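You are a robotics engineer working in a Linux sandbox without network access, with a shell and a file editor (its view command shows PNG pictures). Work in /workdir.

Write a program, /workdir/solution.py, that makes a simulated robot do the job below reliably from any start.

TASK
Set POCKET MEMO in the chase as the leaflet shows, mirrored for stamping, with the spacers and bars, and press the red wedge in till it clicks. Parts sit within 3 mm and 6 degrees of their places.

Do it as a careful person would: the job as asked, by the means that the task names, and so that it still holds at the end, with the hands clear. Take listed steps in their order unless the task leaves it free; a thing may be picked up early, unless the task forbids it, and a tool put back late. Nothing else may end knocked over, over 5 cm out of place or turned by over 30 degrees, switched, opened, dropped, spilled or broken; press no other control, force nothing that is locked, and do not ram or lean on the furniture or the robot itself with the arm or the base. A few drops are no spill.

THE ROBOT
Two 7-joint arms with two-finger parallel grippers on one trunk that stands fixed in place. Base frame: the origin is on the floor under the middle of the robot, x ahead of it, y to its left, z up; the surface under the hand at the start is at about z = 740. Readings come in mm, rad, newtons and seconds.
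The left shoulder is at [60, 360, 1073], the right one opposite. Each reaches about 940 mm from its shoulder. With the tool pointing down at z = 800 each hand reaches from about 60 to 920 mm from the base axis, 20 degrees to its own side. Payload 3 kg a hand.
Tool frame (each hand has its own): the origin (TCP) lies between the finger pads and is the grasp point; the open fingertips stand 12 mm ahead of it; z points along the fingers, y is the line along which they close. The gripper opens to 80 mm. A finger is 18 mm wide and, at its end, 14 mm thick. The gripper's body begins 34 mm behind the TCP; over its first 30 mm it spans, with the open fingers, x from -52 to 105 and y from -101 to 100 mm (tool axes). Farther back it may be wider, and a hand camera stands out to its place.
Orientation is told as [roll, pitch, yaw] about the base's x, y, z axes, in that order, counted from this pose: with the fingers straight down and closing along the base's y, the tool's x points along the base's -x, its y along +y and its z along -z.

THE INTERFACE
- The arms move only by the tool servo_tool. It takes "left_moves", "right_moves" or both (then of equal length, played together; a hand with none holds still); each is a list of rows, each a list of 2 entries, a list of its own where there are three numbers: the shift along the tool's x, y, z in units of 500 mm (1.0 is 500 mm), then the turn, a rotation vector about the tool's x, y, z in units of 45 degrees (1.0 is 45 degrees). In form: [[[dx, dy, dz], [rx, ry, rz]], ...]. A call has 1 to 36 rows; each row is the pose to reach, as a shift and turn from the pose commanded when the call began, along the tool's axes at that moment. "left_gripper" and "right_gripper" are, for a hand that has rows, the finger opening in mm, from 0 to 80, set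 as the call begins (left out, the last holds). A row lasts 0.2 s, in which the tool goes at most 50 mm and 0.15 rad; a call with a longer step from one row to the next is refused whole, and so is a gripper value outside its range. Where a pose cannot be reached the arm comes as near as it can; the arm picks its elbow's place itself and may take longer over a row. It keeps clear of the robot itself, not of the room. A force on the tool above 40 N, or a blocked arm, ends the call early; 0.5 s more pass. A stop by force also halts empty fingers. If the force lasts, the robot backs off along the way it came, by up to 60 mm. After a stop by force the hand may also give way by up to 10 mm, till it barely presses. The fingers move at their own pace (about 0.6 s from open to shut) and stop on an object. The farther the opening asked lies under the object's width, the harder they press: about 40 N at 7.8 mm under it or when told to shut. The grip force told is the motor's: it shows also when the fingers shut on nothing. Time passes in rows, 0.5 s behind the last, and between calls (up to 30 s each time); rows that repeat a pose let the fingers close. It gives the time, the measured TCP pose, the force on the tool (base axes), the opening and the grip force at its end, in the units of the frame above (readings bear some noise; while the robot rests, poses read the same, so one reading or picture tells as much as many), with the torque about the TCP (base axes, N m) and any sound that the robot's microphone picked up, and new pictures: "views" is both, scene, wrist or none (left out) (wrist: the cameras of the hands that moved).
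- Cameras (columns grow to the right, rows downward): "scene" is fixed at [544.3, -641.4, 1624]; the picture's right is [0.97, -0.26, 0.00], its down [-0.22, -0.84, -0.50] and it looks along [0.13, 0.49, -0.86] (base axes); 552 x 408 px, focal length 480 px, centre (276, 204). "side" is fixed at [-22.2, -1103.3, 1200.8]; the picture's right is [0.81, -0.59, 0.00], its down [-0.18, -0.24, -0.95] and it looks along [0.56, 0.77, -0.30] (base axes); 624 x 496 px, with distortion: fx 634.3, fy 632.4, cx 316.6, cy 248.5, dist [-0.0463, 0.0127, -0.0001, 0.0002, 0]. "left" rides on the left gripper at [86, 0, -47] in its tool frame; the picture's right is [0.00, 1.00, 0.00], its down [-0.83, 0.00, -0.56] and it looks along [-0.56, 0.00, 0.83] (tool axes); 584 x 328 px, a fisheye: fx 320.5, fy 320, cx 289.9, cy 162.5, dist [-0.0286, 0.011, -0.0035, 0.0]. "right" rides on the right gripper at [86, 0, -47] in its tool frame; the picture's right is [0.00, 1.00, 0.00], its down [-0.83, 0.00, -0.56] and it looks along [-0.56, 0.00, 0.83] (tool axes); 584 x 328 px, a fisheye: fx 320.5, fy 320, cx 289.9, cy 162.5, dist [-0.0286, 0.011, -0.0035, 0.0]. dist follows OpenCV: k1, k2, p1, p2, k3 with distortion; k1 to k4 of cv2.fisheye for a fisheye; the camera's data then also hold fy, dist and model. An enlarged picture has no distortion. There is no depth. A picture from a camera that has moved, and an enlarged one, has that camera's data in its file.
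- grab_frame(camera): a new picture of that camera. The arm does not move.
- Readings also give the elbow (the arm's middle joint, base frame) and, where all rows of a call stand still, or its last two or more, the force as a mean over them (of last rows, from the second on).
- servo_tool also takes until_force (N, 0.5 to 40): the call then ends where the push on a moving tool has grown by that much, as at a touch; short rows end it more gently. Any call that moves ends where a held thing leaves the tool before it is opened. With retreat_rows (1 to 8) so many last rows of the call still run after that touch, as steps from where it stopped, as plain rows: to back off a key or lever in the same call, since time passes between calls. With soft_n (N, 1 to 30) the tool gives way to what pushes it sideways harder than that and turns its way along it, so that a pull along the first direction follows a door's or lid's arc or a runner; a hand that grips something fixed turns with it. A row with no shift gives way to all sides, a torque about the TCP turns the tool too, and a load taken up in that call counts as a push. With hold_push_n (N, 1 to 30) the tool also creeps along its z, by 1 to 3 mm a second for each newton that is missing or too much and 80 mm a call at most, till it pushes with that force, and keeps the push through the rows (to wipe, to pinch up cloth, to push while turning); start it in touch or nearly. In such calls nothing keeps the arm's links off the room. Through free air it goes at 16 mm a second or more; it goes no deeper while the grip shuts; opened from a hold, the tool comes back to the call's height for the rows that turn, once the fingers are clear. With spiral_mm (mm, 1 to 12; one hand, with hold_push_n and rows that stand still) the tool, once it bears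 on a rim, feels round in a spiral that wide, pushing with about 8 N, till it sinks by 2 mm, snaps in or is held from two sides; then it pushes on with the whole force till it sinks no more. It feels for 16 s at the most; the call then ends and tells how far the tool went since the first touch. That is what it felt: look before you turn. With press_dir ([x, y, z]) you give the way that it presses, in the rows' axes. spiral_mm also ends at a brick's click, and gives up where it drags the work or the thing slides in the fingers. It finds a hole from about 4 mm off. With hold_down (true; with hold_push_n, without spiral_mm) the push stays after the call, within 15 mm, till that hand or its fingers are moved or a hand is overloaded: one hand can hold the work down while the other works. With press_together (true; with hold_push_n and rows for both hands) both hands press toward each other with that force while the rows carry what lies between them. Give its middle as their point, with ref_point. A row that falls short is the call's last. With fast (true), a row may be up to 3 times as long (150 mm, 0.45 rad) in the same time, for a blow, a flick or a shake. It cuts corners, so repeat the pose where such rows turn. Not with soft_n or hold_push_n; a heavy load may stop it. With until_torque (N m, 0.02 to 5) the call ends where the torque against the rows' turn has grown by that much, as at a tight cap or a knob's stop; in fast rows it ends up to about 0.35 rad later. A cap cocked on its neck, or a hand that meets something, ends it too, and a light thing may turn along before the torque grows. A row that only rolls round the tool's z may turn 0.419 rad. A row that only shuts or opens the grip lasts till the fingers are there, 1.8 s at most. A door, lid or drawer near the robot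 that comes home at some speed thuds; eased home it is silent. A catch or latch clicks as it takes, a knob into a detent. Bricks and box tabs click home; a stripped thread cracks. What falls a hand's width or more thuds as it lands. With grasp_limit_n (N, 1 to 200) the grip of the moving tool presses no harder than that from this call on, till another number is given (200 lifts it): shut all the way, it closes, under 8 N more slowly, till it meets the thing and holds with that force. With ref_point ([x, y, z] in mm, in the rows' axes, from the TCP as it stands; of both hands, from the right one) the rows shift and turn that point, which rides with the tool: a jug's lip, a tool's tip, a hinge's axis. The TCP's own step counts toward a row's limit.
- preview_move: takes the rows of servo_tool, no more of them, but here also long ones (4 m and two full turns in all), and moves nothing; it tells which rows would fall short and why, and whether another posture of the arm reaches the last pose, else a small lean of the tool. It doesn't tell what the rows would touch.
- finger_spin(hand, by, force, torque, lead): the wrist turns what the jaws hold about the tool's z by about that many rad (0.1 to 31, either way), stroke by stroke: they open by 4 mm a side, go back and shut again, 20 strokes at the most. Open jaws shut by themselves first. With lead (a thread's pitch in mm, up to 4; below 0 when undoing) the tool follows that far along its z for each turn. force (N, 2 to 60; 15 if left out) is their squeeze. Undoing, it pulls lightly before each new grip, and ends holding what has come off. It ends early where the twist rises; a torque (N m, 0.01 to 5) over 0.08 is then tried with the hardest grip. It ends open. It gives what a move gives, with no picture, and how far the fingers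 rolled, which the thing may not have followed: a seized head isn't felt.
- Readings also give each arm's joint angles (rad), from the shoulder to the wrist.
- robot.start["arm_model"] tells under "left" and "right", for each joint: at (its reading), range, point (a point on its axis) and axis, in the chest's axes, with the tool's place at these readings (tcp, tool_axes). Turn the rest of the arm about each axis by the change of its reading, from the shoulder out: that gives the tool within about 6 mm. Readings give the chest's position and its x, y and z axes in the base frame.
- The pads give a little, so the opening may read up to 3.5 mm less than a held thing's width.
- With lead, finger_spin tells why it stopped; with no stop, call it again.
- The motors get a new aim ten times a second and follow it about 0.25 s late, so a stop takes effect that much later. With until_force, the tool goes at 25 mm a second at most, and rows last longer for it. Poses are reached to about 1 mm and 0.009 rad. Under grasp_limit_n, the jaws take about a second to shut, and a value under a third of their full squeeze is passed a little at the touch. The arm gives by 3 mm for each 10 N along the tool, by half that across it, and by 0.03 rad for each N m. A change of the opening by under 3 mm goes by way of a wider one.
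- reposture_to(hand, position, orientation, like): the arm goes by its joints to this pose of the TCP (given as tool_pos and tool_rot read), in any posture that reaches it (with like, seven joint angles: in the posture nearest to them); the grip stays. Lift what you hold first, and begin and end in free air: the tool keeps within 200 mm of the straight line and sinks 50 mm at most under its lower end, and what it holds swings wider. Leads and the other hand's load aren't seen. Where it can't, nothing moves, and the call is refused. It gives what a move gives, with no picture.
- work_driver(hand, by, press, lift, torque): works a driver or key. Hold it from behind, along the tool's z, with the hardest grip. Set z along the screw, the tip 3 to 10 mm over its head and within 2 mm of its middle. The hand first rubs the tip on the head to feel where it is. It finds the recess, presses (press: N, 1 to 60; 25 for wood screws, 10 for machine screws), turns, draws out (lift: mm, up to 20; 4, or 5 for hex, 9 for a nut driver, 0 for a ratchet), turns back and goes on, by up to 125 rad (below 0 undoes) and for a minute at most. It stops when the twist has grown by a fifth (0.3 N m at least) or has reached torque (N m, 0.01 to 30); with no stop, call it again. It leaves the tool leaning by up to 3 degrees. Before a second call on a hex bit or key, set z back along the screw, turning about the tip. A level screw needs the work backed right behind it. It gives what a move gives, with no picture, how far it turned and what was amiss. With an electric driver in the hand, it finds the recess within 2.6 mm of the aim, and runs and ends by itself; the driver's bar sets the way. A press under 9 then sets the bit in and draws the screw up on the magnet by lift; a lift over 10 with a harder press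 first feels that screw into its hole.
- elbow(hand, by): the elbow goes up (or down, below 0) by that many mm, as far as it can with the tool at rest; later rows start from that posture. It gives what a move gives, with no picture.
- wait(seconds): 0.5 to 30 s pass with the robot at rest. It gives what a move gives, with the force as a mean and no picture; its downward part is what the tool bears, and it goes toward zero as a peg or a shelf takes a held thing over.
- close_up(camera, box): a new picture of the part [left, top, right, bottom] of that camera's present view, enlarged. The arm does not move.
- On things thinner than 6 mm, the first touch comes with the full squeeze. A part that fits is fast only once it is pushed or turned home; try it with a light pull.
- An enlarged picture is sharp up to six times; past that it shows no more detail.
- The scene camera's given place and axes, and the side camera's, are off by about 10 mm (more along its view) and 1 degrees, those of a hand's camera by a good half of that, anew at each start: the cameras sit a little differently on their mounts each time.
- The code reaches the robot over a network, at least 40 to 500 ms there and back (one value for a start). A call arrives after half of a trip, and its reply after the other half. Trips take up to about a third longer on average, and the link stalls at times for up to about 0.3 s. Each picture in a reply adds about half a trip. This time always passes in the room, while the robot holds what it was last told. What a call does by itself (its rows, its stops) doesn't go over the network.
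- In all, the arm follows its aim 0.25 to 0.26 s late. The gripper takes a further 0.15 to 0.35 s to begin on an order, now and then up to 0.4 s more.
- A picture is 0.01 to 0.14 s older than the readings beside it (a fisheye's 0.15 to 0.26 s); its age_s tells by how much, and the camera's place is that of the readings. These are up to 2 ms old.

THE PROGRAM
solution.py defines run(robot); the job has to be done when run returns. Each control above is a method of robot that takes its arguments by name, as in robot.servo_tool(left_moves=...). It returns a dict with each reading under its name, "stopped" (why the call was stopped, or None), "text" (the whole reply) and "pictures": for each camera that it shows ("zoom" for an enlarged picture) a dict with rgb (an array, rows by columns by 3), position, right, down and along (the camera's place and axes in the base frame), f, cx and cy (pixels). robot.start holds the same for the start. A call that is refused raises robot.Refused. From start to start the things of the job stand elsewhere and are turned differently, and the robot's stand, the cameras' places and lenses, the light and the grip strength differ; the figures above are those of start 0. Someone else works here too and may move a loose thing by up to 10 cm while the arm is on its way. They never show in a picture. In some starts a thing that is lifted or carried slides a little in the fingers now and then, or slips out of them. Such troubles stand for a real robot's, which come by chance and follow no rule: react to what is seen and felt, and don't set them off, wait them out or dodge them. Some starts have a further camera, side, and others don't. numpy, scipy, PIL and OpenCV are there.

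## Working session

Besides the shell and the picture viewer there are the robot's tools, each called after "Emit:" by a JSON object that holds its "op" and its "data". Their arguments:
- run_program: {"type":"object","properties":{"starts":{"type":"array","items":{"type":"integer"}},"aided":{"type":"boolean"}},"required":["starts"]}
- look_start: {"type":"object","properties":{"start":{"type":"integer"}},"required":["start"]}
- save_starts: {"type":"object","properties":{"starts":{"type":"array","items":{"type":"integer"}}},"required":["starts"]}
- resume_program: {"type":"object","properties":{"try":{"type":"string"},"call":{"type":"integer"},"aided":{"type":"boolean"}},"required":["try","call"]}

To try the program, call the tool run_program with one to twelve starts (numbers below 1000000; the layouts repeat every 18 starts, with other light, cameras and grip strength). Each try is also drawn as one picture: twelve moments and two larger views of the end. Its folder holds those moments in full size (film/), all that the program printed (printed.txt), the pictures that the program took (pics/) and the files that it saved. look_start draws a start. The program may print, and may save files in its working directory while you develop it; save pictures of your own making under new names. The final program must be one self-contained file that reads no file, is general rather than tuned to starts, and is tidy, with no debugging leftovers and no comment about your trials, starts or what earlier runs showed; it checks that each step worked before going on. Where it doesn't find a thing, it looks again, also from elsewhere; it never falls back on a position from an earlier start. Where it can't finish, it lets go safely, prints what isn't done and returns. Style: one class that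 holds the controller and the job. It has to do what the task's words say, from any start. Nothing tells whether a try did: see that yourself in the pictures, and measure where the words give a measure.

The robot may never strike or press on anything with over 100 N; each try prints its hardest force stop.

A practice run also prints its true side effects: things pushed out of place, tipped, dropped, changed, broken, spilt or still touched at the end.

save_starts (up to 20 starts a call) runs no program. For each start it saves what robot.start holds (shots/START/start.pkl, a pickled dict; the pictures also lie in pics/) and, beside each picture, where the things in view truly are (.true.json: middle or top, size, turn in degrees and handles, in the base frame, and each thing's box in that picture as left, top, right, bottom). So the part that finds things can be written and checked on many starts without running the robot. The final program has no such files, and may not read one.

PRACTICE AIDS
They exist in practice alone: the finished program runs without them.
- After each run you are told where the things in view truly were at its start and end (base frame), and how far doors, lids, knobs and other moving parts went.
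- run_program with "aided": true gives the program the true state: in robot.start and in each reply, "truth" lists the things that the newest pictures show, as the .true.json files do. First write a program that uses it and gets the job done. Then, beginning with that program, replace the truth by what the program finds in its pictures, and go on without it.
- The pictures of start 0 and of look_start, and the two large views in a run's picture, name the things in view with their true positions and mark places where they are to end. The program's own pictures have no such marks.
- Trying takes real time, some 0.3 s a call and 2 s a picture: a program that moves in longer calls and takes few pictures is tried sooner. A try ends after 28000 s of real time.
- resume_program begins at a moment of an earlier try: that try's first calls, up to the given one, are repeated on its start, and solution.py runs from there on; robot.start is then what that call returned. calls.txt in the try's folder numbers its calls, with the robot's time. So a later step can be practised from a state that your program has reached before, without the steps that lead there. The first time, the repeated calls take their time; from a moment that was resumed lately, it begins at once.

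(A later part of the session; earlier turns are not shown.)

Emit:
{"op": "run_program", "data": {"starts": [18,19,20,21,22,23,24,26,28,29], "aided": true}}

```text
start 18: the program crashed; ended at 104 s after 67 calls; force stops 0; side effects: none; picture: runs/008_start18/film.png
truly, at the start (base frame, mm): letter p type middle [583.0, -154.0, 752.0], turned 12.0 degrees; letter o type middle [938.0, -380.0, 752.0], turned -124.0 degrees; letter c type middle [855.0, -12.0, 752.0], turned 173.0 degrees; letter k type middle [834.0, -441.0, 752.0], turned -73.0 degrees; letter e type middle [535.0, -13.0, 752.0], turned 36.0 degrees; letter t type middle [686.0, -413.0, 752.0], turned 72.0 degrees; blank spacer middle [619.0, -372.0, 748.0], turned -37.0 degrees; letter m type middle [552.0, -71.0, 752.0], turned -179.0 degrees; letter e type middle [688.0, 342.0, 752.0], turned -59.0 degrees; letter m type middle [601.0, -37.0, 752.0], turned 62.0 degrees; letter o type middle [599.0, -331.0, 752.0], turned 123.0 degrees; blank spacer middle [736.0, 300.0, 748.0], turned 177.0 degrees; wide bar middle [637.0, 279.0, 747.0], turned 146.0 degrees; narrow bar middle [655.0, -480.0, 747.0], turned 174.0 degrees; locking wedge middle [745.0, -425.0, 748.0], turned -37.0 degrees; type galley middle [750.0, 115.0, 744.0], turned -90.0 degrees
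truly, at the end (base frame, mm): letter p type middle [583.0, -154.0, 752.0], turned 12.0 degrees; letter o type middle [938.0, -380.0, 752.0], turned -124.0 degrees; letter c type middle [855.0, -12.0, 752.0], turned 173.0 degrees; letter k type middle [834.0, -441.0, 752.0], turned -73.0 degrees; letter e type middle [535.0, -13.0, 752.0], turned 36.0 degrees; letter t type middle [686.0, -413.0, 752.0], turned 72.0 degrees; blank spacer middle [619.0, -372.0, 748.0], turned -37.0 degrees; letter m type middle [552.0, -71.0, 752.0], turned -179.0 degrees; letter e type middle [688.0, 342.0, 752.0], turned -59.0 degrees; letter m type middle [601.0, -37.0, 752.0], turned 62.0 degrees; letter o type middle [599.0, -331.0, 752.0], turned 123.0 degrees; blank spacer middle [736.0, 300.0, 748.0], turned 177.0 degrees; wide bar middle [637.0, 279.0, 747.0], turned 146.0 degrees; narrow bar middle [655.0, -480.0, 747.0], turned 174.0 degrees; locking wedge middle [745.0, -425.0, 748.0], turned -37.0 degrees; type chase middle [727.0, -80.0, 749.0], turned -90.0 degrees
resync r [ 691.9 -220.7  875.8] err [-3.2 -2.5  3.4] [0. 0. 1.] F [-0.5, 0.3, -0.5] w 79.8 0.0 t 90.6 
resync r [ 380. -460. 1080.] err [ 4.2  3.7 -5.6] [2. 0. 1.] F [1.5, -0.9, -0.1] w 79.8 0.0 t 93.5 
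resync l [ 670. -180.  979.] err [-1.9 21.3 -0.7] [-5. -2.  3.] F [-0.3, -0.6, -0.1] w 80.3 0.1 t 99.2 
resync l [ 720.  -144.9  860.9] err [ 0.  59.9 16.9] [-497.    1.   -2.] F [-0.6, -0.2, 0.6] w 80.3 0.1 t 104.1 
Traceback (most recent call last):
  File "solution.py", line 79, in run
    note(b.look(h,c,yaw,tilt,d,95,'chase'))
         ~~~~~~^^^^^^^^^^^^^^^^^^^^^^^^^^^
  File "solution.py", line 51, in look
    s.move(h,cam-R@np.array([86,0,-47]),yaw,tilt,hold=3,quiet=True)
    ~~~~~~^^^^^^^^^^^^^^^^^^^^^^^^^^^^^^^^^^^^^^^^^^^^^^^^^^^^^^^^^
  File "solution.py", line 28, in move
    s.last=s.r.servo_tool(**a,**kw); s.cmd[h]=path[k:k+36][-1]
           ~~~~~~~~~~~~~~^^^^^^^^^^
Refused: row 1 steps farther than a row can; nothing moved

start 19: the program crashed; ended at 95 s after 61 calls; force stops 0; side effects: none; picture: runs/008_start19/film.png
truly, at the start (base frame, mm): letter p type middle [790.0, -503.0, 752.0], turned 170.0 degrees; letter o type middle [756.0, -81.0, 752.0], turned 144.0 degrees; letter c type middle [575.0, 182.0, 752.0], turned -80.0 degrees; letter k type middle [748.0, -474.0, 752.0], turned 91.0 degrees; letter e type middle [585.0, 234.0, 752.0], turned -87.0 degrees; letter t type middle [709.0, -351.0, 756.0], turned -145.0 degrees; blank spacer middle [628.0, -460.0, 748.0], turned -115.0 degrees; letter m type middle [610.0, 103.0, 756.0], turned -91.0 degrees; letter e type middle [721.0, 204.0, 752.0], turned 110.0 degrees; letter m type middle [491.0, 200.0, 752.0], turned 3.0 degrees; letter o type middle [480.0, -169.0, 752.0], turned 27.0 degrees; blank spacer middle [709.0, 122.0, 752.0], turned 96.0 degrees; wide bar middle [489.0, -96.0, 747.0], turned -27.0 degrees; narrow bar middle [607.0, -579.0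, 747.0], turned -99.0 degrees; locking wedge middle [703.0, -467.0, 748.0], turned 95.0 degrees
truly, at the end (base frame, mm): letter p type middle [790.0, -503.0, 752.0], turned 170.0 degrees; letter o type middle [756.0, -81.0, 752.0], turned 144.0 degrees; letter c type middle [575.0, 182.0, 752.0], turned -80.0 degrees; letter k type middle [748.0, -474.0, 752.0], turned 91.0 degrees; letter e type middle [585.0, 234.0, 752.0], turned -87.0 degrees; letter t type middle [709.0, -351.0, 756.0], turned -145.0 degrees; blank spacer middle [628.0, -460.0, 748.0], turned -115.0 degrees; letter m type middle [610.0, 103.0, 756.0], turned -91.0 degrees; letter e type middle [721.0, 204.0, 752.0], turned 110.0 degrees; letter m type middle [491.0, 200.0, 752.0], turned 3.0 degrees; letter o type middle [480.0, -169.0, 752.0], turned 27.0 degrees; blank spacer middle [709.0, 122.0, 752.0], turned 96.0 degrees; wide bar middle [489.0, -96.0, 747.0], turned -27.0 degrees; narrow bar middle [607.0, -579.0, 747.0], turned -99.0 degrees; locking wedge middle [703.0, -467.0, 748.0], turned 95.0 degrees; type chase middle [627.0, -130.0, 749.0], turned -90.0 degrees
resync l [ 630.  -189.4  860.9] err [ 0.5 37.9  8.8] [-317.   -2.    1.] F [-0.3, 0.8, 0.3] w 80.1 0.0 t 95.0 
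Traceback (most recent call last):
  File "solution.py", line 79, in run
    note(b.look(h,c,yaw,tilt,d,95,'chase'))
         ~~~~~~^^^^^^^^^^^^^^^^^^^^^^^^^^^
  File "solution.py", line 51, in look
    s.move(h,cam-R@np.array([86,0,-47]),yaw,tilt,hold=3,quiet=True)
    ~~~~~~^^^^^^^^^^^^^^^^^^^^^^^^^^^^^^^^^^^^^^^^^^^^^^^^^^^^^^^^^
  File "solution.py", line 28, in move
    s.last=s.r.servo_tool(**a,**kw); s.cmd[h]=path[k:k+36][-1]
           ~~~~~~~~~~~~~~^^^^^^^^^^
Refused: row 1 steps farther than a row can; nothing moved

start 20: the program ran to its end; ended at 126 s after 78 calls; force stops 0; side effects: none; picture: runs/008_start20/film.png
truly, at the start (base frame, mm): letter p type middle [578.0, -374.0, 752.0], turned 1.0 degrees; letter o type middle [401.0, -190.0, 752.0], turned -48.0 degrees; letter c type middle [539.0, 314.0, 752.0], turned -42.0 degrees; letter k type middle [521.0, 28.0, 752.0], turned 9.0 degrees; letter e type middle [589.0, 336.0, 752.0], turned 54.0 degrees; letter t type middle [459.0, -244.0, 752.0], turned 85.0 degrees; blank spacer middle [771.0, -147.0, 748.0], turned -144.0 degrees; letter m type middle [634.0, 260.0, 756.0], turned -140.0 degrees; letter e type middle [623.0, 103.0, 752.0], turned 89.0 degrees; letter m type middle [590.0, 198.0, 756.0], turned -171.0 degrees; letter o type middle [626.0, -364.0, 752.0], turned -171.0 degrees; blank spacer middle [713.0, 77.0, 748.0], turned 10.0 degrees; wide bar middle [548.0, 393.0, 747.0], turned -25.0 degrees; narrow bar middle [842.0, -208.0, 747.0], turned -131.0 degrees; locking wedge middle [711.0, -401.0, 748.0], turned 79.0 degrees; type galley middle [650.0, 215.0, 744.0], turned -90.0 degrees
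truly, at the end (base frame, mm): letter p type middle [578.0, -374.0, 752.0], turned 1.0 degrees; letter o type middle [401.0, -190.0, 752.0], turned -48.0 degrees; letter c type middle [539.0, 314.0, 752.0], turned -42.0 degrees; letter k type middle [521.0, 28.0, 752.0], turned 9.0 degrees; letter e type middle [589.0, 336.0, 752.0], turned 54.0 degrees; letter t type middle [459.0, -244.0, 752.0], turned 85.0 degrees; blank spacer middle [771.0, -147.0, 748.0], turned -144.0 degrees; letter m type middle [634.0, 260.0, 756.0], turned -140.0 degrees; letter e type middle [623.0, 103.0, 752.0], turned 89.0 degrees; letter m type middle [590.0, 198.0, 756.0], turned -171.0 degrees; letter o type middle [626.0, -364.0, 752.0], turned -171.0 degrees; blank spacer middle [713.0, 77.0, 748.0], turned 10.0 degrees; wide bar middle [548.0, 393.0, 747.0], turned -25.0 degrees; narrow bar middle [842.0, -208.0, 747.0], turned -131.0 degrees; locking wedge middle [711.0, -401.0, 748.0], turned 79.0 degrees

start 21: the program crashed; ended at 118 s after 65 calls; force stops 0; side effects: none; picture: runs/008_start21/film.png
truly, at the start (base frame, mm): letter p type middle [776.0, -405.0, 752.0], turned 165.0 degrees; letter o type middle [767.0, -459.0, 752.0], turned -50.0 degrees; letter c type middle [634.0, 263.0, 752.0], turned 0.0 degrees; letter k type middle [507.0, -339.0, 752.0], turned -52.0 degrees; letter e type middle [480.0, 45.0, 752.0], turned -129.0 degrees; letter t type middle [527.0, -63.0, 752.0], turned -94.0 degrees; blank spacer middle [720.0, -318.0, 752.0], turned 171.0 degrees; letter m type middle [460.0, -48.0, 752.0], turned -45.0 degrees; letter e type middle [731.0, -138.0, 752.0], turned -175.0 degrees; letter m type middle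 [372.0, 63.0, 752.0], turned -176.0 degrees; letter o type middle [461.0, -293.0, 752.0], turned 122.0 degrees; blank spacer middle [511.0, -174.0, 748.0], turned -158.0 degrees; wide bar middle [435.0, 305.0, 747.0], turned 22.0 degrees; narrow bar middle [658.0, -440.0, 747.0], turned -23.0 degrees; locking wedge middle [495.0, -415.0, 748.0], turned 35.0 degrees; type galley middle [650.0, 115.0, 744.0], turned -90.0 degrees
truly, at the end (base frame, mm): letter p type middle [776.0, -405.0, 752.0], turned 165.0 degrees; letter o type middle [767.0, -459.0, 752.0], turned -50.0 degrees; letter c type middle [634.0, 263.0, 752.0], turned 0.0 degrees; letter k type middle [507.0, -339.0, 752.0], turned -52.0 degrees; letter e type middle [480.0, 45.0, 752.0], turned -129.0 degrees; letter t type middle [527.0, -63.0, 752.0], turned -94.0 degrees; blank spacer middle [720.0, -318.0, 752.0], turned 171.0 degrees; letter m type middle [460.0, -48.0, 752.0], turned -45.0 degrees; letter e type middle [731.0, -138.0, 752.0], turned -175.0 degrees; letter m type middle [372.0, 63.0, 752.0], turned -176.0 degrees; letter o type middle [461.0, -293.0, 752.0], turned 122.0 degrees; blank spacer middle [511.0, -174.0, 748.0], turned -158.0 degrees; wide bar middle [435.0, 305.0, 747.0], turned 22.0 degrees; narrow bar middle [658.0, -440.0, 747.0], turned -23.0 degrees; locking wedge middle [495.0, -415.0, 748.0], turned 35.0 degrees; type chase middle [627.0, -80.0, 749.0], turned -90.0 degrees
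resync l [ 620.  -144.9  860.9] err [-0.2 18.3  4.2] [-160.    2.   -2.] F [0.7, 0.0, 0.3] w 79.8 0.0 t 117.3 
Traceback (most recent call last):
  File "solution.py", line 79, in run
    note(b.look(h,c,yaw,tilt,d,95,'chase'))
         ~~~~~~^^^^^^^^^^^^^^^^^^^^^^^^^^^
  File "solution.py", line 51, in look
    s.move(h,cam-R@np.array([86,0,-47]),yaw,tilt,hold=3,quiet=True)
    ~~~~~~^^^^^^^^^^^^^^^^^^^^^^^^^^^^^^^^^^^^^^^^^^^^^^^^^^^^^^^^^
  File "solution.py", line 28, in move
    s.last=s.r.servo_tool(**a,**kw); s.cmd[h]=path[k:k+36][-1]
           ~~~~~~~~~~~~~~^^^^^^^^^^
Refused: row 1 steps farther than a row can; nothing moved

start 22: the program crashed; ended at 110 s after 63 calls; force stops 0; side effects: none; picture: runs/008_start22/film.png
truly, at the start (base frame, mm): letter p type middle [823.0, -310.0, 752.0], turned 109.0 degrees; letter o type middle [602.0, -464.0, 752.0], turned -120.0 degrees; letter c type middle [573.0, 110.0, 756.0], turned 170.0 degrees; letter k type middle [481.0, -458.0, 752.0], turned -99.0 degrees; letter e type middle [448.0, 52.0, 752.0], turned 47.0 degrees; letter t type middle [646.0, -487.0, 752.0], turned 38.0 degrees; blank spacer middle [643.0, -286.0, 752.0], turned -145.0 degrees; letter m type middle [443.0, 99.0, 752.0], turned -69.0 degrees; letter e type middle [490.0, 81.0, 752.0], turned -125.0 degrees; letter m type middle [512.0, -57.0, 752.0], turned -76.0 degrees; letter o type middle [722.0, -324.0, 756.0], turned 28.0 degrees; blank spacer middle [741.0, -143.0, 748.0], turned -140.0 degrees; wide bar middle [479.0, 150.0, 747.0], turned -176.0 degrees; narrow bar middle [483.0, -165.0, 747.0], turned -40.0 degrees; locking wedge middle [830.0, -492.0, 748.0], turned 113.0 degrees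; type galley middle [650.0, 65.0, 744.0], turned -90.0 degrees
truly, at the end (base frame, mm): letter p type middle [823.0, -310.0, 752.0], turned 109.0 degrees; letter o type middle [602.0, -464.0, 752.0], turned -120.0 degrees; letter c type middle [573.0, 110.0, 756.0], turned 170.0 degrees; letter k type middle [481.0, -458.0, 752.0], turned -99.0 degrees; letter e type middle [448.0, 52.0, 752.0], turned 47.0 degrees; letter t type middle [646.0, -487.0, 752.0], turned 38.0 degrees; blank spacer middle [643.0, -286.0, 752.0], turned -145.0 degrees; letter m type middle [443.0, 99.0, 752.0], turned -69.0 degrees; letter e type middle [490.0, 81.0, 752.0], turned -125.0 degrees; letter m type middle [512.0, -57.0, 752.0], turned -76.0 degrees; letter o type middle [722.0, -324.0, 756.0], turned 28.0 degrees; blank spacer middle [741.0, -143.0, 748.0], turned -140.0 degrees; wide bar middle [479.0, 150.0, 747.0], turned -176.0 degrees; narrow bar middle [483.0, -165.0, 747.0], turned -40.0 degrees; locking wedge middle [830.0, -492.0, 748.0], turned 113.0 degrees; type chase middle [627.0, -130.0, 749.0], turned -90.0 degrees
resync l [ 620.  -194.9  860.9] err [ 0.  34.9 10.5] [-310.    2.    1.] F [0.8, -0.1, 0.1] w 80.1 0.1 t 109.6 
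Traceback (most recent call last):
  File "solution.py", line 79, in run
    note(b.look(h,c,yaw,tilt,d,95,'chase'))
         ~~~~~~^^^^^^^^^^^^^^^^^^^^^^^^^^^
  File "solution.py", line 51, in look
    s.move(h,cam-R@np.array([86,0,-47]),yaw,tilt,hold=3,quiet=True)
    ~~~~~~^^^^^^^^^^^^^^^^^^^^^^^^^^^^^^^^^^^^^^^^^^^^^^^^^^^^^^^^^
  File "solution.py", line 28, in move
    s.last=s.r.servo_tool(**a,**kw); s.cmd[h]=path[k:k+36][-1]
           ~~~~~~~~~~~~~~^^^^^^^^^^
Refused: row 1 steps farther than a row can; nothing moved

start 23: the program crashed; ended at 96 s after 61 calls; force stops 0; side effects: none; picture: runs/008_start23/film.png
truly, at the start (base frame, mm): letter p type middle [512.0, -54.0, 752.0], turned 44.0 degrees; letter o type middle [776.0, -306.0, 756.0], turned -141.0 degrees; letter c type middle [772.0, 48.0, 752.0], turned -36.0 degrees; letter k type middle [785.0, -76.0, 752.0], turned -109.0 degrees; letter e type middle [535.0, 204.0, 752.0], turned -135.0 degrees; letter t type middle [712.0, -214.0, 756.0], turned 153.0 degrees; blank spacer middle [623.0, -431.0, 748.0], turned -96.0 degrees; letter m type middle [562.0, -152.0, 752.0], turned 51.0 degrees; letter e type middle [704.0, 201.0, 756.0], turned 24.0 degrees; letter m type middle [659.0, 101.0, 756.0], turned -170.0 degrees; letter o type middle [714.0, -292.0, 756.0], turned -9.0 degrees; blank spacer middle [621.0, 324.0, 748.0], turned 140.0 degrees; wide bar middle [760.0, 353.0, 747.0], turned 178.0 degrees; narrow bar middle [469.0, -374.0, 747.0], turned 27.0 degrees; locking wedge middle [796.0, -440.0, 748.0], turned -37.0 degrees; letter f type middle [655.0, -205.0, 756.0], turned -96.0 degrees
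truly, at the end (base frame, mm): letter p type middle [512.0, -54.0, 752.0], turned 44.0 degrees; letter o type middle [776.0, -306.0, 756.0], turned -141.0 degrees; letter c type middle [772.0, 48.0, 752.0], turned -36.0 degrees; letter k type middle [785.0, -76.0, 752.0], turned -109.0 degrees; letter e type middle [535.0, 204.0, 752.0], turned -135.0 degrees; letter t type middle [712.0, -214.0, 756.0], turned 153.0 degrees; blank spacer middle [623.0, -431.0, 748.0], turned -96.0 degrees; letter m type middle [562.0, -152.0, 752.0], turned 51.0 degrees; letter e type middle [704.0, 201.0, 756.0], turned 24.0 degrees; letter m type middle [659.0, 101.0, 756.0], turned -170.0 degrees; letter o type middle [714.0, -292.0, 756.0], turned -9.0 degrees; blank spacer middle [621.0, 324.0, 748.0], turned 140.0 degrees; wide bar middle [760.0, 353.0, 747.0], turned 178.0 degrees; narrow bar middle [469.0, -374.0, 747.0], turned 27.0 degrees; locking wedge middle [796.0, -440.0, 748.0], turned -37.0 degrees; type chase middle [677.0, -30.0, 749.0], turned -90.0 degrees
resync l [ 669.5 -102.9  860.9] err [-1.2 21.2  4.9] [-179.    0.   -0.] F [1.0, -0.2, 0.6] w 80.0 0.0 t 95.4 
Traceback (most recent call last):
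  File "solution.py", line 79, in run
    note(b.look(h,c,yaw,tilt,d,95,'chase'))
         ~~~~~~^^^^^^^^^^^^^^^^^^^^^^^^^^^
  File "solution.py", line 51, in look
    s.move(h,cam-R@np.array([86,0,-47]),yaw,tilt,hold=3,quiet=True)
    ~~~~~~^^^^^^^^^^^^^^^^^^^^^^^^^^^^^^^^^^^^^^^^^^^^^^^^^^^^^^^^^
  File "solution.py", line 28, in move
    s.last=s.r.servo_tool(**a,**kw); s.cmd[h]=path[k:k+36][-1]
           ~~~~~~~~~~~~~~^^^^^^^^^^
Refused: row 1 steps farther than a row can; nothing moved

start 24: the program crashed; ended at 52 s after 29 calls; force stops 0; side effects: none; picture: runs/008_start24/film.png
truly, at the start (base frame, mm): letter p type middle [640.0, -448.0, 752.0], turned 18.0 degrees; letter o type middle [674.0, -355.0, 752.0], turned -66.0 degrees; letter c type middle [867.0, 291.0, 752.0], turned 2.0 degrees; letter k type middle [807.0, -293.0, 752.0], turned 123.0 degrees; letter e type middle [552.0, 206.0, 752.0], turned 100.0 degrees; letter t type middle [692.0, -201.0, 756.0], turned 145.0 degrees; blank spacer middle [809.0, -357.0, 748.0], turned -161.0 degrees; letter m type middle [597.0, 364.0, 752.0], turned 88.0 degrees; letter e type middle [685.0, 432.0, 752.0], turned 161.0 degrees; letter m type middle [781.0, 5.0, 752.0], turned -139.0 degrees; letter o type middle [606.0, -394.0, 752.0], turned 131.0 degrees; blank spacer middle [579.0, -21.0, 748.0], turned 142.0 degrees; wide bar middle [684.0, 363.0, 747.0], turned 34.0 degrees; narrow bar middle [724.0, -410.0, 747.0], turned 92.0 degrees; locking wedge middle [474.0, -103.0, 748.0], turned 34.0 degrees; type galley middle [717.0, -162.0, 744.0], turned -90.0 degrees
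truly, at the end (base frame, mm): letter p type middle [640.0, -448.0, 752.0], turned 18.0 degrees; letter o type middle [674.0, -355.0, 752.0], turned -66.0 degrees; letter c type middle [867.0, 291.0, 752.0], turned 2.0 degrees; letter k type middle [807.0, -293.0, 752.0], turned 123.0 degrees; letter e type middle [552.0, 206.0, 752.0], turned 100.0 degrees; letter t type middle [692.0, -201.0, 756.0], turned 145.0 degrees; blank spacer middle [809.0, -357.0, 748.0], turned -161.0 degrees; letter m type middle [597.0, 364.0, 752.0], turned 88.0 degrees; letter e type middle [685.0, 432.0, 752.0], turned 161.0 degrees; letter m type middle [781.0, 5.0, 752.0], turned -139.0 degrees; letter o type middle [606.0, -394.0, 752.0], turned 131.0 degrees; blank spacer middle [579.0, -21.0, 748.0], turned 142.0 degrees; wide bar middle [684.0, 363.0, 747.0], turned 34.0 degrees; narrow bar middle [724.0, -410.0, 747.0], turned 92.0 degrees; locking wedge middle [474.0, -103.0, 748.0], turned 34.0 degrees; type chase middle [677.0, 20.0, 749.0], turned -90.0 degrees
resync r [678.5  91.4 860.9] err [ -0.3 -20.4   5.3] [181.   2.   1.] F [0.7, 0.5, -0.3] w 80.0 0.1 t 51.1 
Traceback (most recent call last):
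  File "solution.py", line 79, in run
    note(b.look(h,c,yaw,tilt,d,95,'chase'))
         ~~~~~~^^^^^^^^^^^^^^^^^^^^^^^^^^^
  File "solution.py", line 51, in look
    s.move(h,cam-R@np.array([86,0,-47]),yaw,tilt,hold=3,quiet=True)
    ~~~~~~^^^^^^^^^^^^^^^^^^^^^^^^^^^^^^^^^^^^^^^^^^^^^^^^^^^^^^^^^
  File "solution.py", line 28, in move
    s.last=s.r.servo_tool(**a,**kw); s.cmd[h]=path[k:k+36][-1]
           ~~~~~~~~~~~~~~^^^^^^^^^^
Refused: row 1 steps farther than a row can; nothing moved

start 26: the program crashed; ended at 89 s after 57 calls; force stops 0; side effects: none; picture: runs/008_start26/film.png
truly, at the start (base frame, mm): letter p type middle [873.0, -307.0, 752.0], turned -96.0 degrees; letter o type middle [704.0, -481.0, 752.0], turned -107.0 degrees; letter c type middle [702.0, 222.0, 756.0], turned -93.0 degrees; letter k type middle [656.0, -271.0, 756.0], turned 0.0 degrees; letter e type middle [544.0, 101.0, 752.0], turned 86.0 degrees; letter t type middle [529.0, 37.0, 752.0], turned 36.0 degrees; blank spacer middle [744.0, -398.0, 748.0], turned 142.0 degrees; letter m type middle [857.0, 250.0, 752.0], turned 32.0 degrees; letter e type middle [750.0, 326.0, 752.0], turned -65.0 degrees; letter m type middle [800.0, 35.0, 752.0], turned 97.0 degrees; letter o type middle [773.0, -77.0, 752.0], turned -76.0 degrees; blank spacer middle [587.0, 277.0, 748.0], turned 176.0 degrees; wide bar middle [635.0, 432.0, 747.0], turned 124.0 degrees; narrow bar middle [659.0, -404.0, 747.0], turned 86.0 degrees; locking wedge middle [705.0, -422.0, 748.0], turned 78.0 degrees; letter f type middle [645.0, -170.0, 756.0], turned -95.0 degrees
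truly, at the end (base frame, mm): letter p type middle [873.0, -307.0, 752.0], turned -96.0 degrees; letter o type middle [704.0, -481.0, 752.0], turned -107.0 degrees; letter c type middle [702.0, 222.0, 756.0], turned -93.0 degrees; letter k type middle [656.0, -271.0, 756.0], turned 0.0 degrees; letter e type middle [544.0, 101.0, 752.0], turned 86.0 degrees; letter t type middle [529.0, 37.0, 752.0], turned 36.0 degrees; blank spacer middle [744.0, -398.0, 748.0], turned 142.0 degrees; letter m type middle [857.0, 250.0, 752.0], turned 32.0 degrees; letter e type middle [750.0, 326.0, 752.0], turned -65.0 degrees; letter m type middle [800.0, 35.0, 752.0], turned 97.0 degrees; letter o type middle [773.0, -77.0, 752.0], turned -76.0 degrees; blank spacer middle [587.0, 277.0, 748.0], turned 176.0 degrees; wide bar middle [635.0, 432.0, 747.0], turned 124.0 degrees; narrow bar middle [659.0, -404.0, 747.0], turned 86.0 degrees; locking wedge middle [705.0, -422.0, 748.0], turned 78.0 degrees; type chase middle [677.0, -30.0, 749.0], turned -90.0 degrees
resync r [ 500. -300. 1000.] err [-0.4 -6.3 -8.1] [28. -0. -7.] F [-0.1, 0.3, -0.4] w 79.9 0.1 t 53.3 
resync l [676.5 -86.9 860.9] err [ 0.5 18.6  5.1] [-166.    4.   -0.] F [0.3, 0.7, -0.4] w 79.8 0.1 t 88.5 
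Traceback (most recent call last):
  File "solution.py", line 79, in run
    note(b.look(h,c,yaw,tilt,d,95,'chase'))
         ~~~~~~^^^^^^^^^^^^^^^^^^^^^^^^^^^
  File "solution.py", line 51, in look
    s.move(h,cam-R@np.array([86,0,-47]),yaw,tilt,hold=3,quiet=True)
    ~~~~~~^^^^^^^^^^^^^^^^^^^^^^^^^^^^^^^^^^^^^^^^^^^^^^^^^^^^^^^^^
  File "solution.py", line 28, in move
    s.last=s.r.servo_tool(**a,**kw); s.cmd[h]=path[k:k+36][-1]
           ~~~~~~~~~~~~~~^^^^^^^^^^
Refused: row 1 steps farther than a row can; nothing moved

start 28: the program crashed; ended at 41 s after 29 calls; force stops 0; side effects: none; picture: runs/008_start28/film.png
truly, at the start (base frame, mm): letter p type middle [801.0, 11.0, 752.0], turned 154.0 degrees; letter o type middle [614.0, -291.0, 752.0], turned -41.0 degrees; letter c type middle [788.0, 436.0, 752.0], turned -96.0 degrees; letter k type middle [772.0, -273.0, 752.0], turned -116.0 degrees; letter e type middle [596.0, 404.0, 752.0], turned 84.0 degrees; letter t type middle [551.0, 52.0, 752.0], turned 162.0 degrees; blank spacer middle [822.0, -220.0, 748.0], turned -150.0 degrees; letter m type middle [473.0, 215.0, 752.0], turned -69.0 degrees; letter e type middle [546.0, 376.0, 752.0], turned -101.0 degrees; letter m type middle [787.0, 340.0, 756.0], turned 85.0 degrees; letter o type middle [828.0, -275.0, 752.0], turned 77.0 degrees; blank spacer middle [582.0, 119.0, 748.0], turned -174.0 degrees; wide bar middle [712.0, 454.0, 747.0], turned 117.0 degrees; narrow bar middle [553.0, -164.0, 747.0], turned 92.0 degrees; locking wedge middle [683.0, -263.0, 748.0], turned 162.0 degrees; letter f type middle [645.0, -70.0, 756.0], turned -95.0 degrees
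truly, at the end (base frame, mm): letter p type middle [801.0, 11.0, 752.0], turned 154.0 degrees; letter o type middle [614.0, -291.0, 752.0], turned -41.0 degrees; letter c type middle [788.0, 436.0, 752.0], turned -96.0 degrees; letter k type middle [772.0, -273.0, 752.0], turned -116.0 degrees; letter e type middle [596.0, 404.0, 752.0], turned 84.0 degrees; letter t type middle [551.0, 52.0, 752.0], turned 162.0 degrees; blank spacer middle [822.0, -220.0, 748.0], turned -150.0 degrees; letter m type middle [473.0, 215.0, 752.0], turned -69.0 degrees; letter e type middle [546.0, 376.0, 752.0], turned -101.0 degrees; letter m type middle [787.0, 340.0, 756.0], turned 85.0 degrees; letter o type middle [828.0, -275.0, 752.0], turned 77.0 degrees; blank spacer middle [582.0, 119.0, 748.0], turned -174.0 degrees; wide bar middle [712.0, 454.0, 747.0], turned 117.0 degrees; narrow bar middle [553.0, -164.0, 747.0], turned 92.0 degrees; locking wedge middle [683.0, -263.0, 748.0], turned 162.0 degrees; type chase middle [677.0, 70.0, 749.0], turned -90.0 degrees
resync r [674.5 132.4 860.9] err [ -1.2 -34.3   9.4] [282.   0.   0.] F [0.4, -0.3, -0.4] w 80.3 0.0 t 41.0 
Traceback (most recent call last):
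  File "solution.py", line 79, in run
    note(b.look(h,c,yaw,tilt,d,95,'chase'))
         ~~~~~~^^^^^^^^^^^^^^^^^^^^^^^^^^^
  File "solution.py", line 51, in look
    s.move(h,cam-R@np.array([86,0,-47]),yaw,tilt,hold=3,quiet=True)
    ~~~~~~^^^^^^^^^^^^^^^^^^^^^^^^^^^^^^^^^^^^^^^^^^^^^^^^^^^^^^^^^
  File "solution.py", line 28, in move
    s.last=s.r.servo_tool(**a,**kw); s.cmd[h]=path[k:k+36][-1]
           ~~~~~~~~~~~~~~^^^^^^^^^^
Refused: row 1 steps farther than a row can; nothing moved

start 29: the program ran to its end; ended at 146 s after 78 calls; force stops 0; side effects: none; picture: runs/008_start29/film.png
truly, at the start (base frame, mm): letter p type middle [365.0, -308.0, 752.0], turned 64.0 degrees; letter o type middle [444.0, -129.0, 752.0], turned -57.0 degrees; letter c type middle [707.0, 406.0, 752.0], turned -61.0 degrees; letter k type middle [813.0, -213.0, 752.0], turned 31.0 degrees; letter e type middle [607.0, 313.0, 756.0], turned -46.0 degrees; letter t type middle [749.0, -126.0, 752.0], turned 54.0 degrees; blank spacer middle [467.0, -194.0, 748.0], turned -90.0 degrees; letter m type middle [520.0, 421.0, 752.0], turned -154.0 degrees; letter e type middle [384.0, 231.0, 752.0], turned 2.0 degrees; letter m type middle [650.0, 149.0, 752.0], turned 65.0 degrees; letter o type middle [626.0, -181.0, 756.0], turned -174.0 degrees; blank spacer middle [737.0, 191.0, 748.0], turned 134.0 degrees; wide bar middle [439.0, 153.0, 747.0], turned 138.0 degrees; narrow bar middle [731.0, -278.0, 747.0], turned -56.0 degrees; locking wedge middle [651.0, -289.0, 748.0], turned 90.0 degrees; type galley middle [600.0, 265.0, 744.0], turned -90.0 degrees
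truly, at the end (base frame, mm): letter p type middle [365.0, -308.0, 752.0], turned 64.0 degrees; letter o type middle [444.0, -129.0, 752.0], turned -57.0 degrees; letter c type middle [707.0, 406.0, 752.0], turned -61.0 degrees; letter k type middle [813.0, -213.0, 752.0], turned 31.0 degrees; letter e type middle [607.0, 313.0, 756.0], turned -46.0 degrees; letter t type middle [749.0, -126.0, 752.0], turned 54.0 degrees; blank spacer middle [467.0, -194.0, 748.0], turned -90.0 degrees; letter m type middle [520.0, 421.0, 752.0], turned -154.0 degrees; letter e type middle [384.0, 231.0, 752.0], turned 2.0 degrees; letter m type middle [650.0, 149.0, 752.0], turned 65.0 degrees; letter o type middle [626.0, -181.0, 756.0], turned -174.0 degrees; blank spacer middle [737.0, 191.0, 748.0], turned 134.0 degrees; wide bar middle [439.0, 153.0, 747.0], turned 138.0 degrees; narrow bar middle [731.0, -278.0, 747.0], turned -56.0 degrees; locking wedge middle [651.0, -289.0, 748.0], turned 90.0 degrees; type galley middle [600.0, 265.0, 744.0], turned -90.0 degrees
resync r [ 500. -300. 1000.] err [-0.9 -5.5 -6.1] [12. -4. -2.] F [-0.5, -0.1, 0.6] w 80.0 0.2 t 63.2
```

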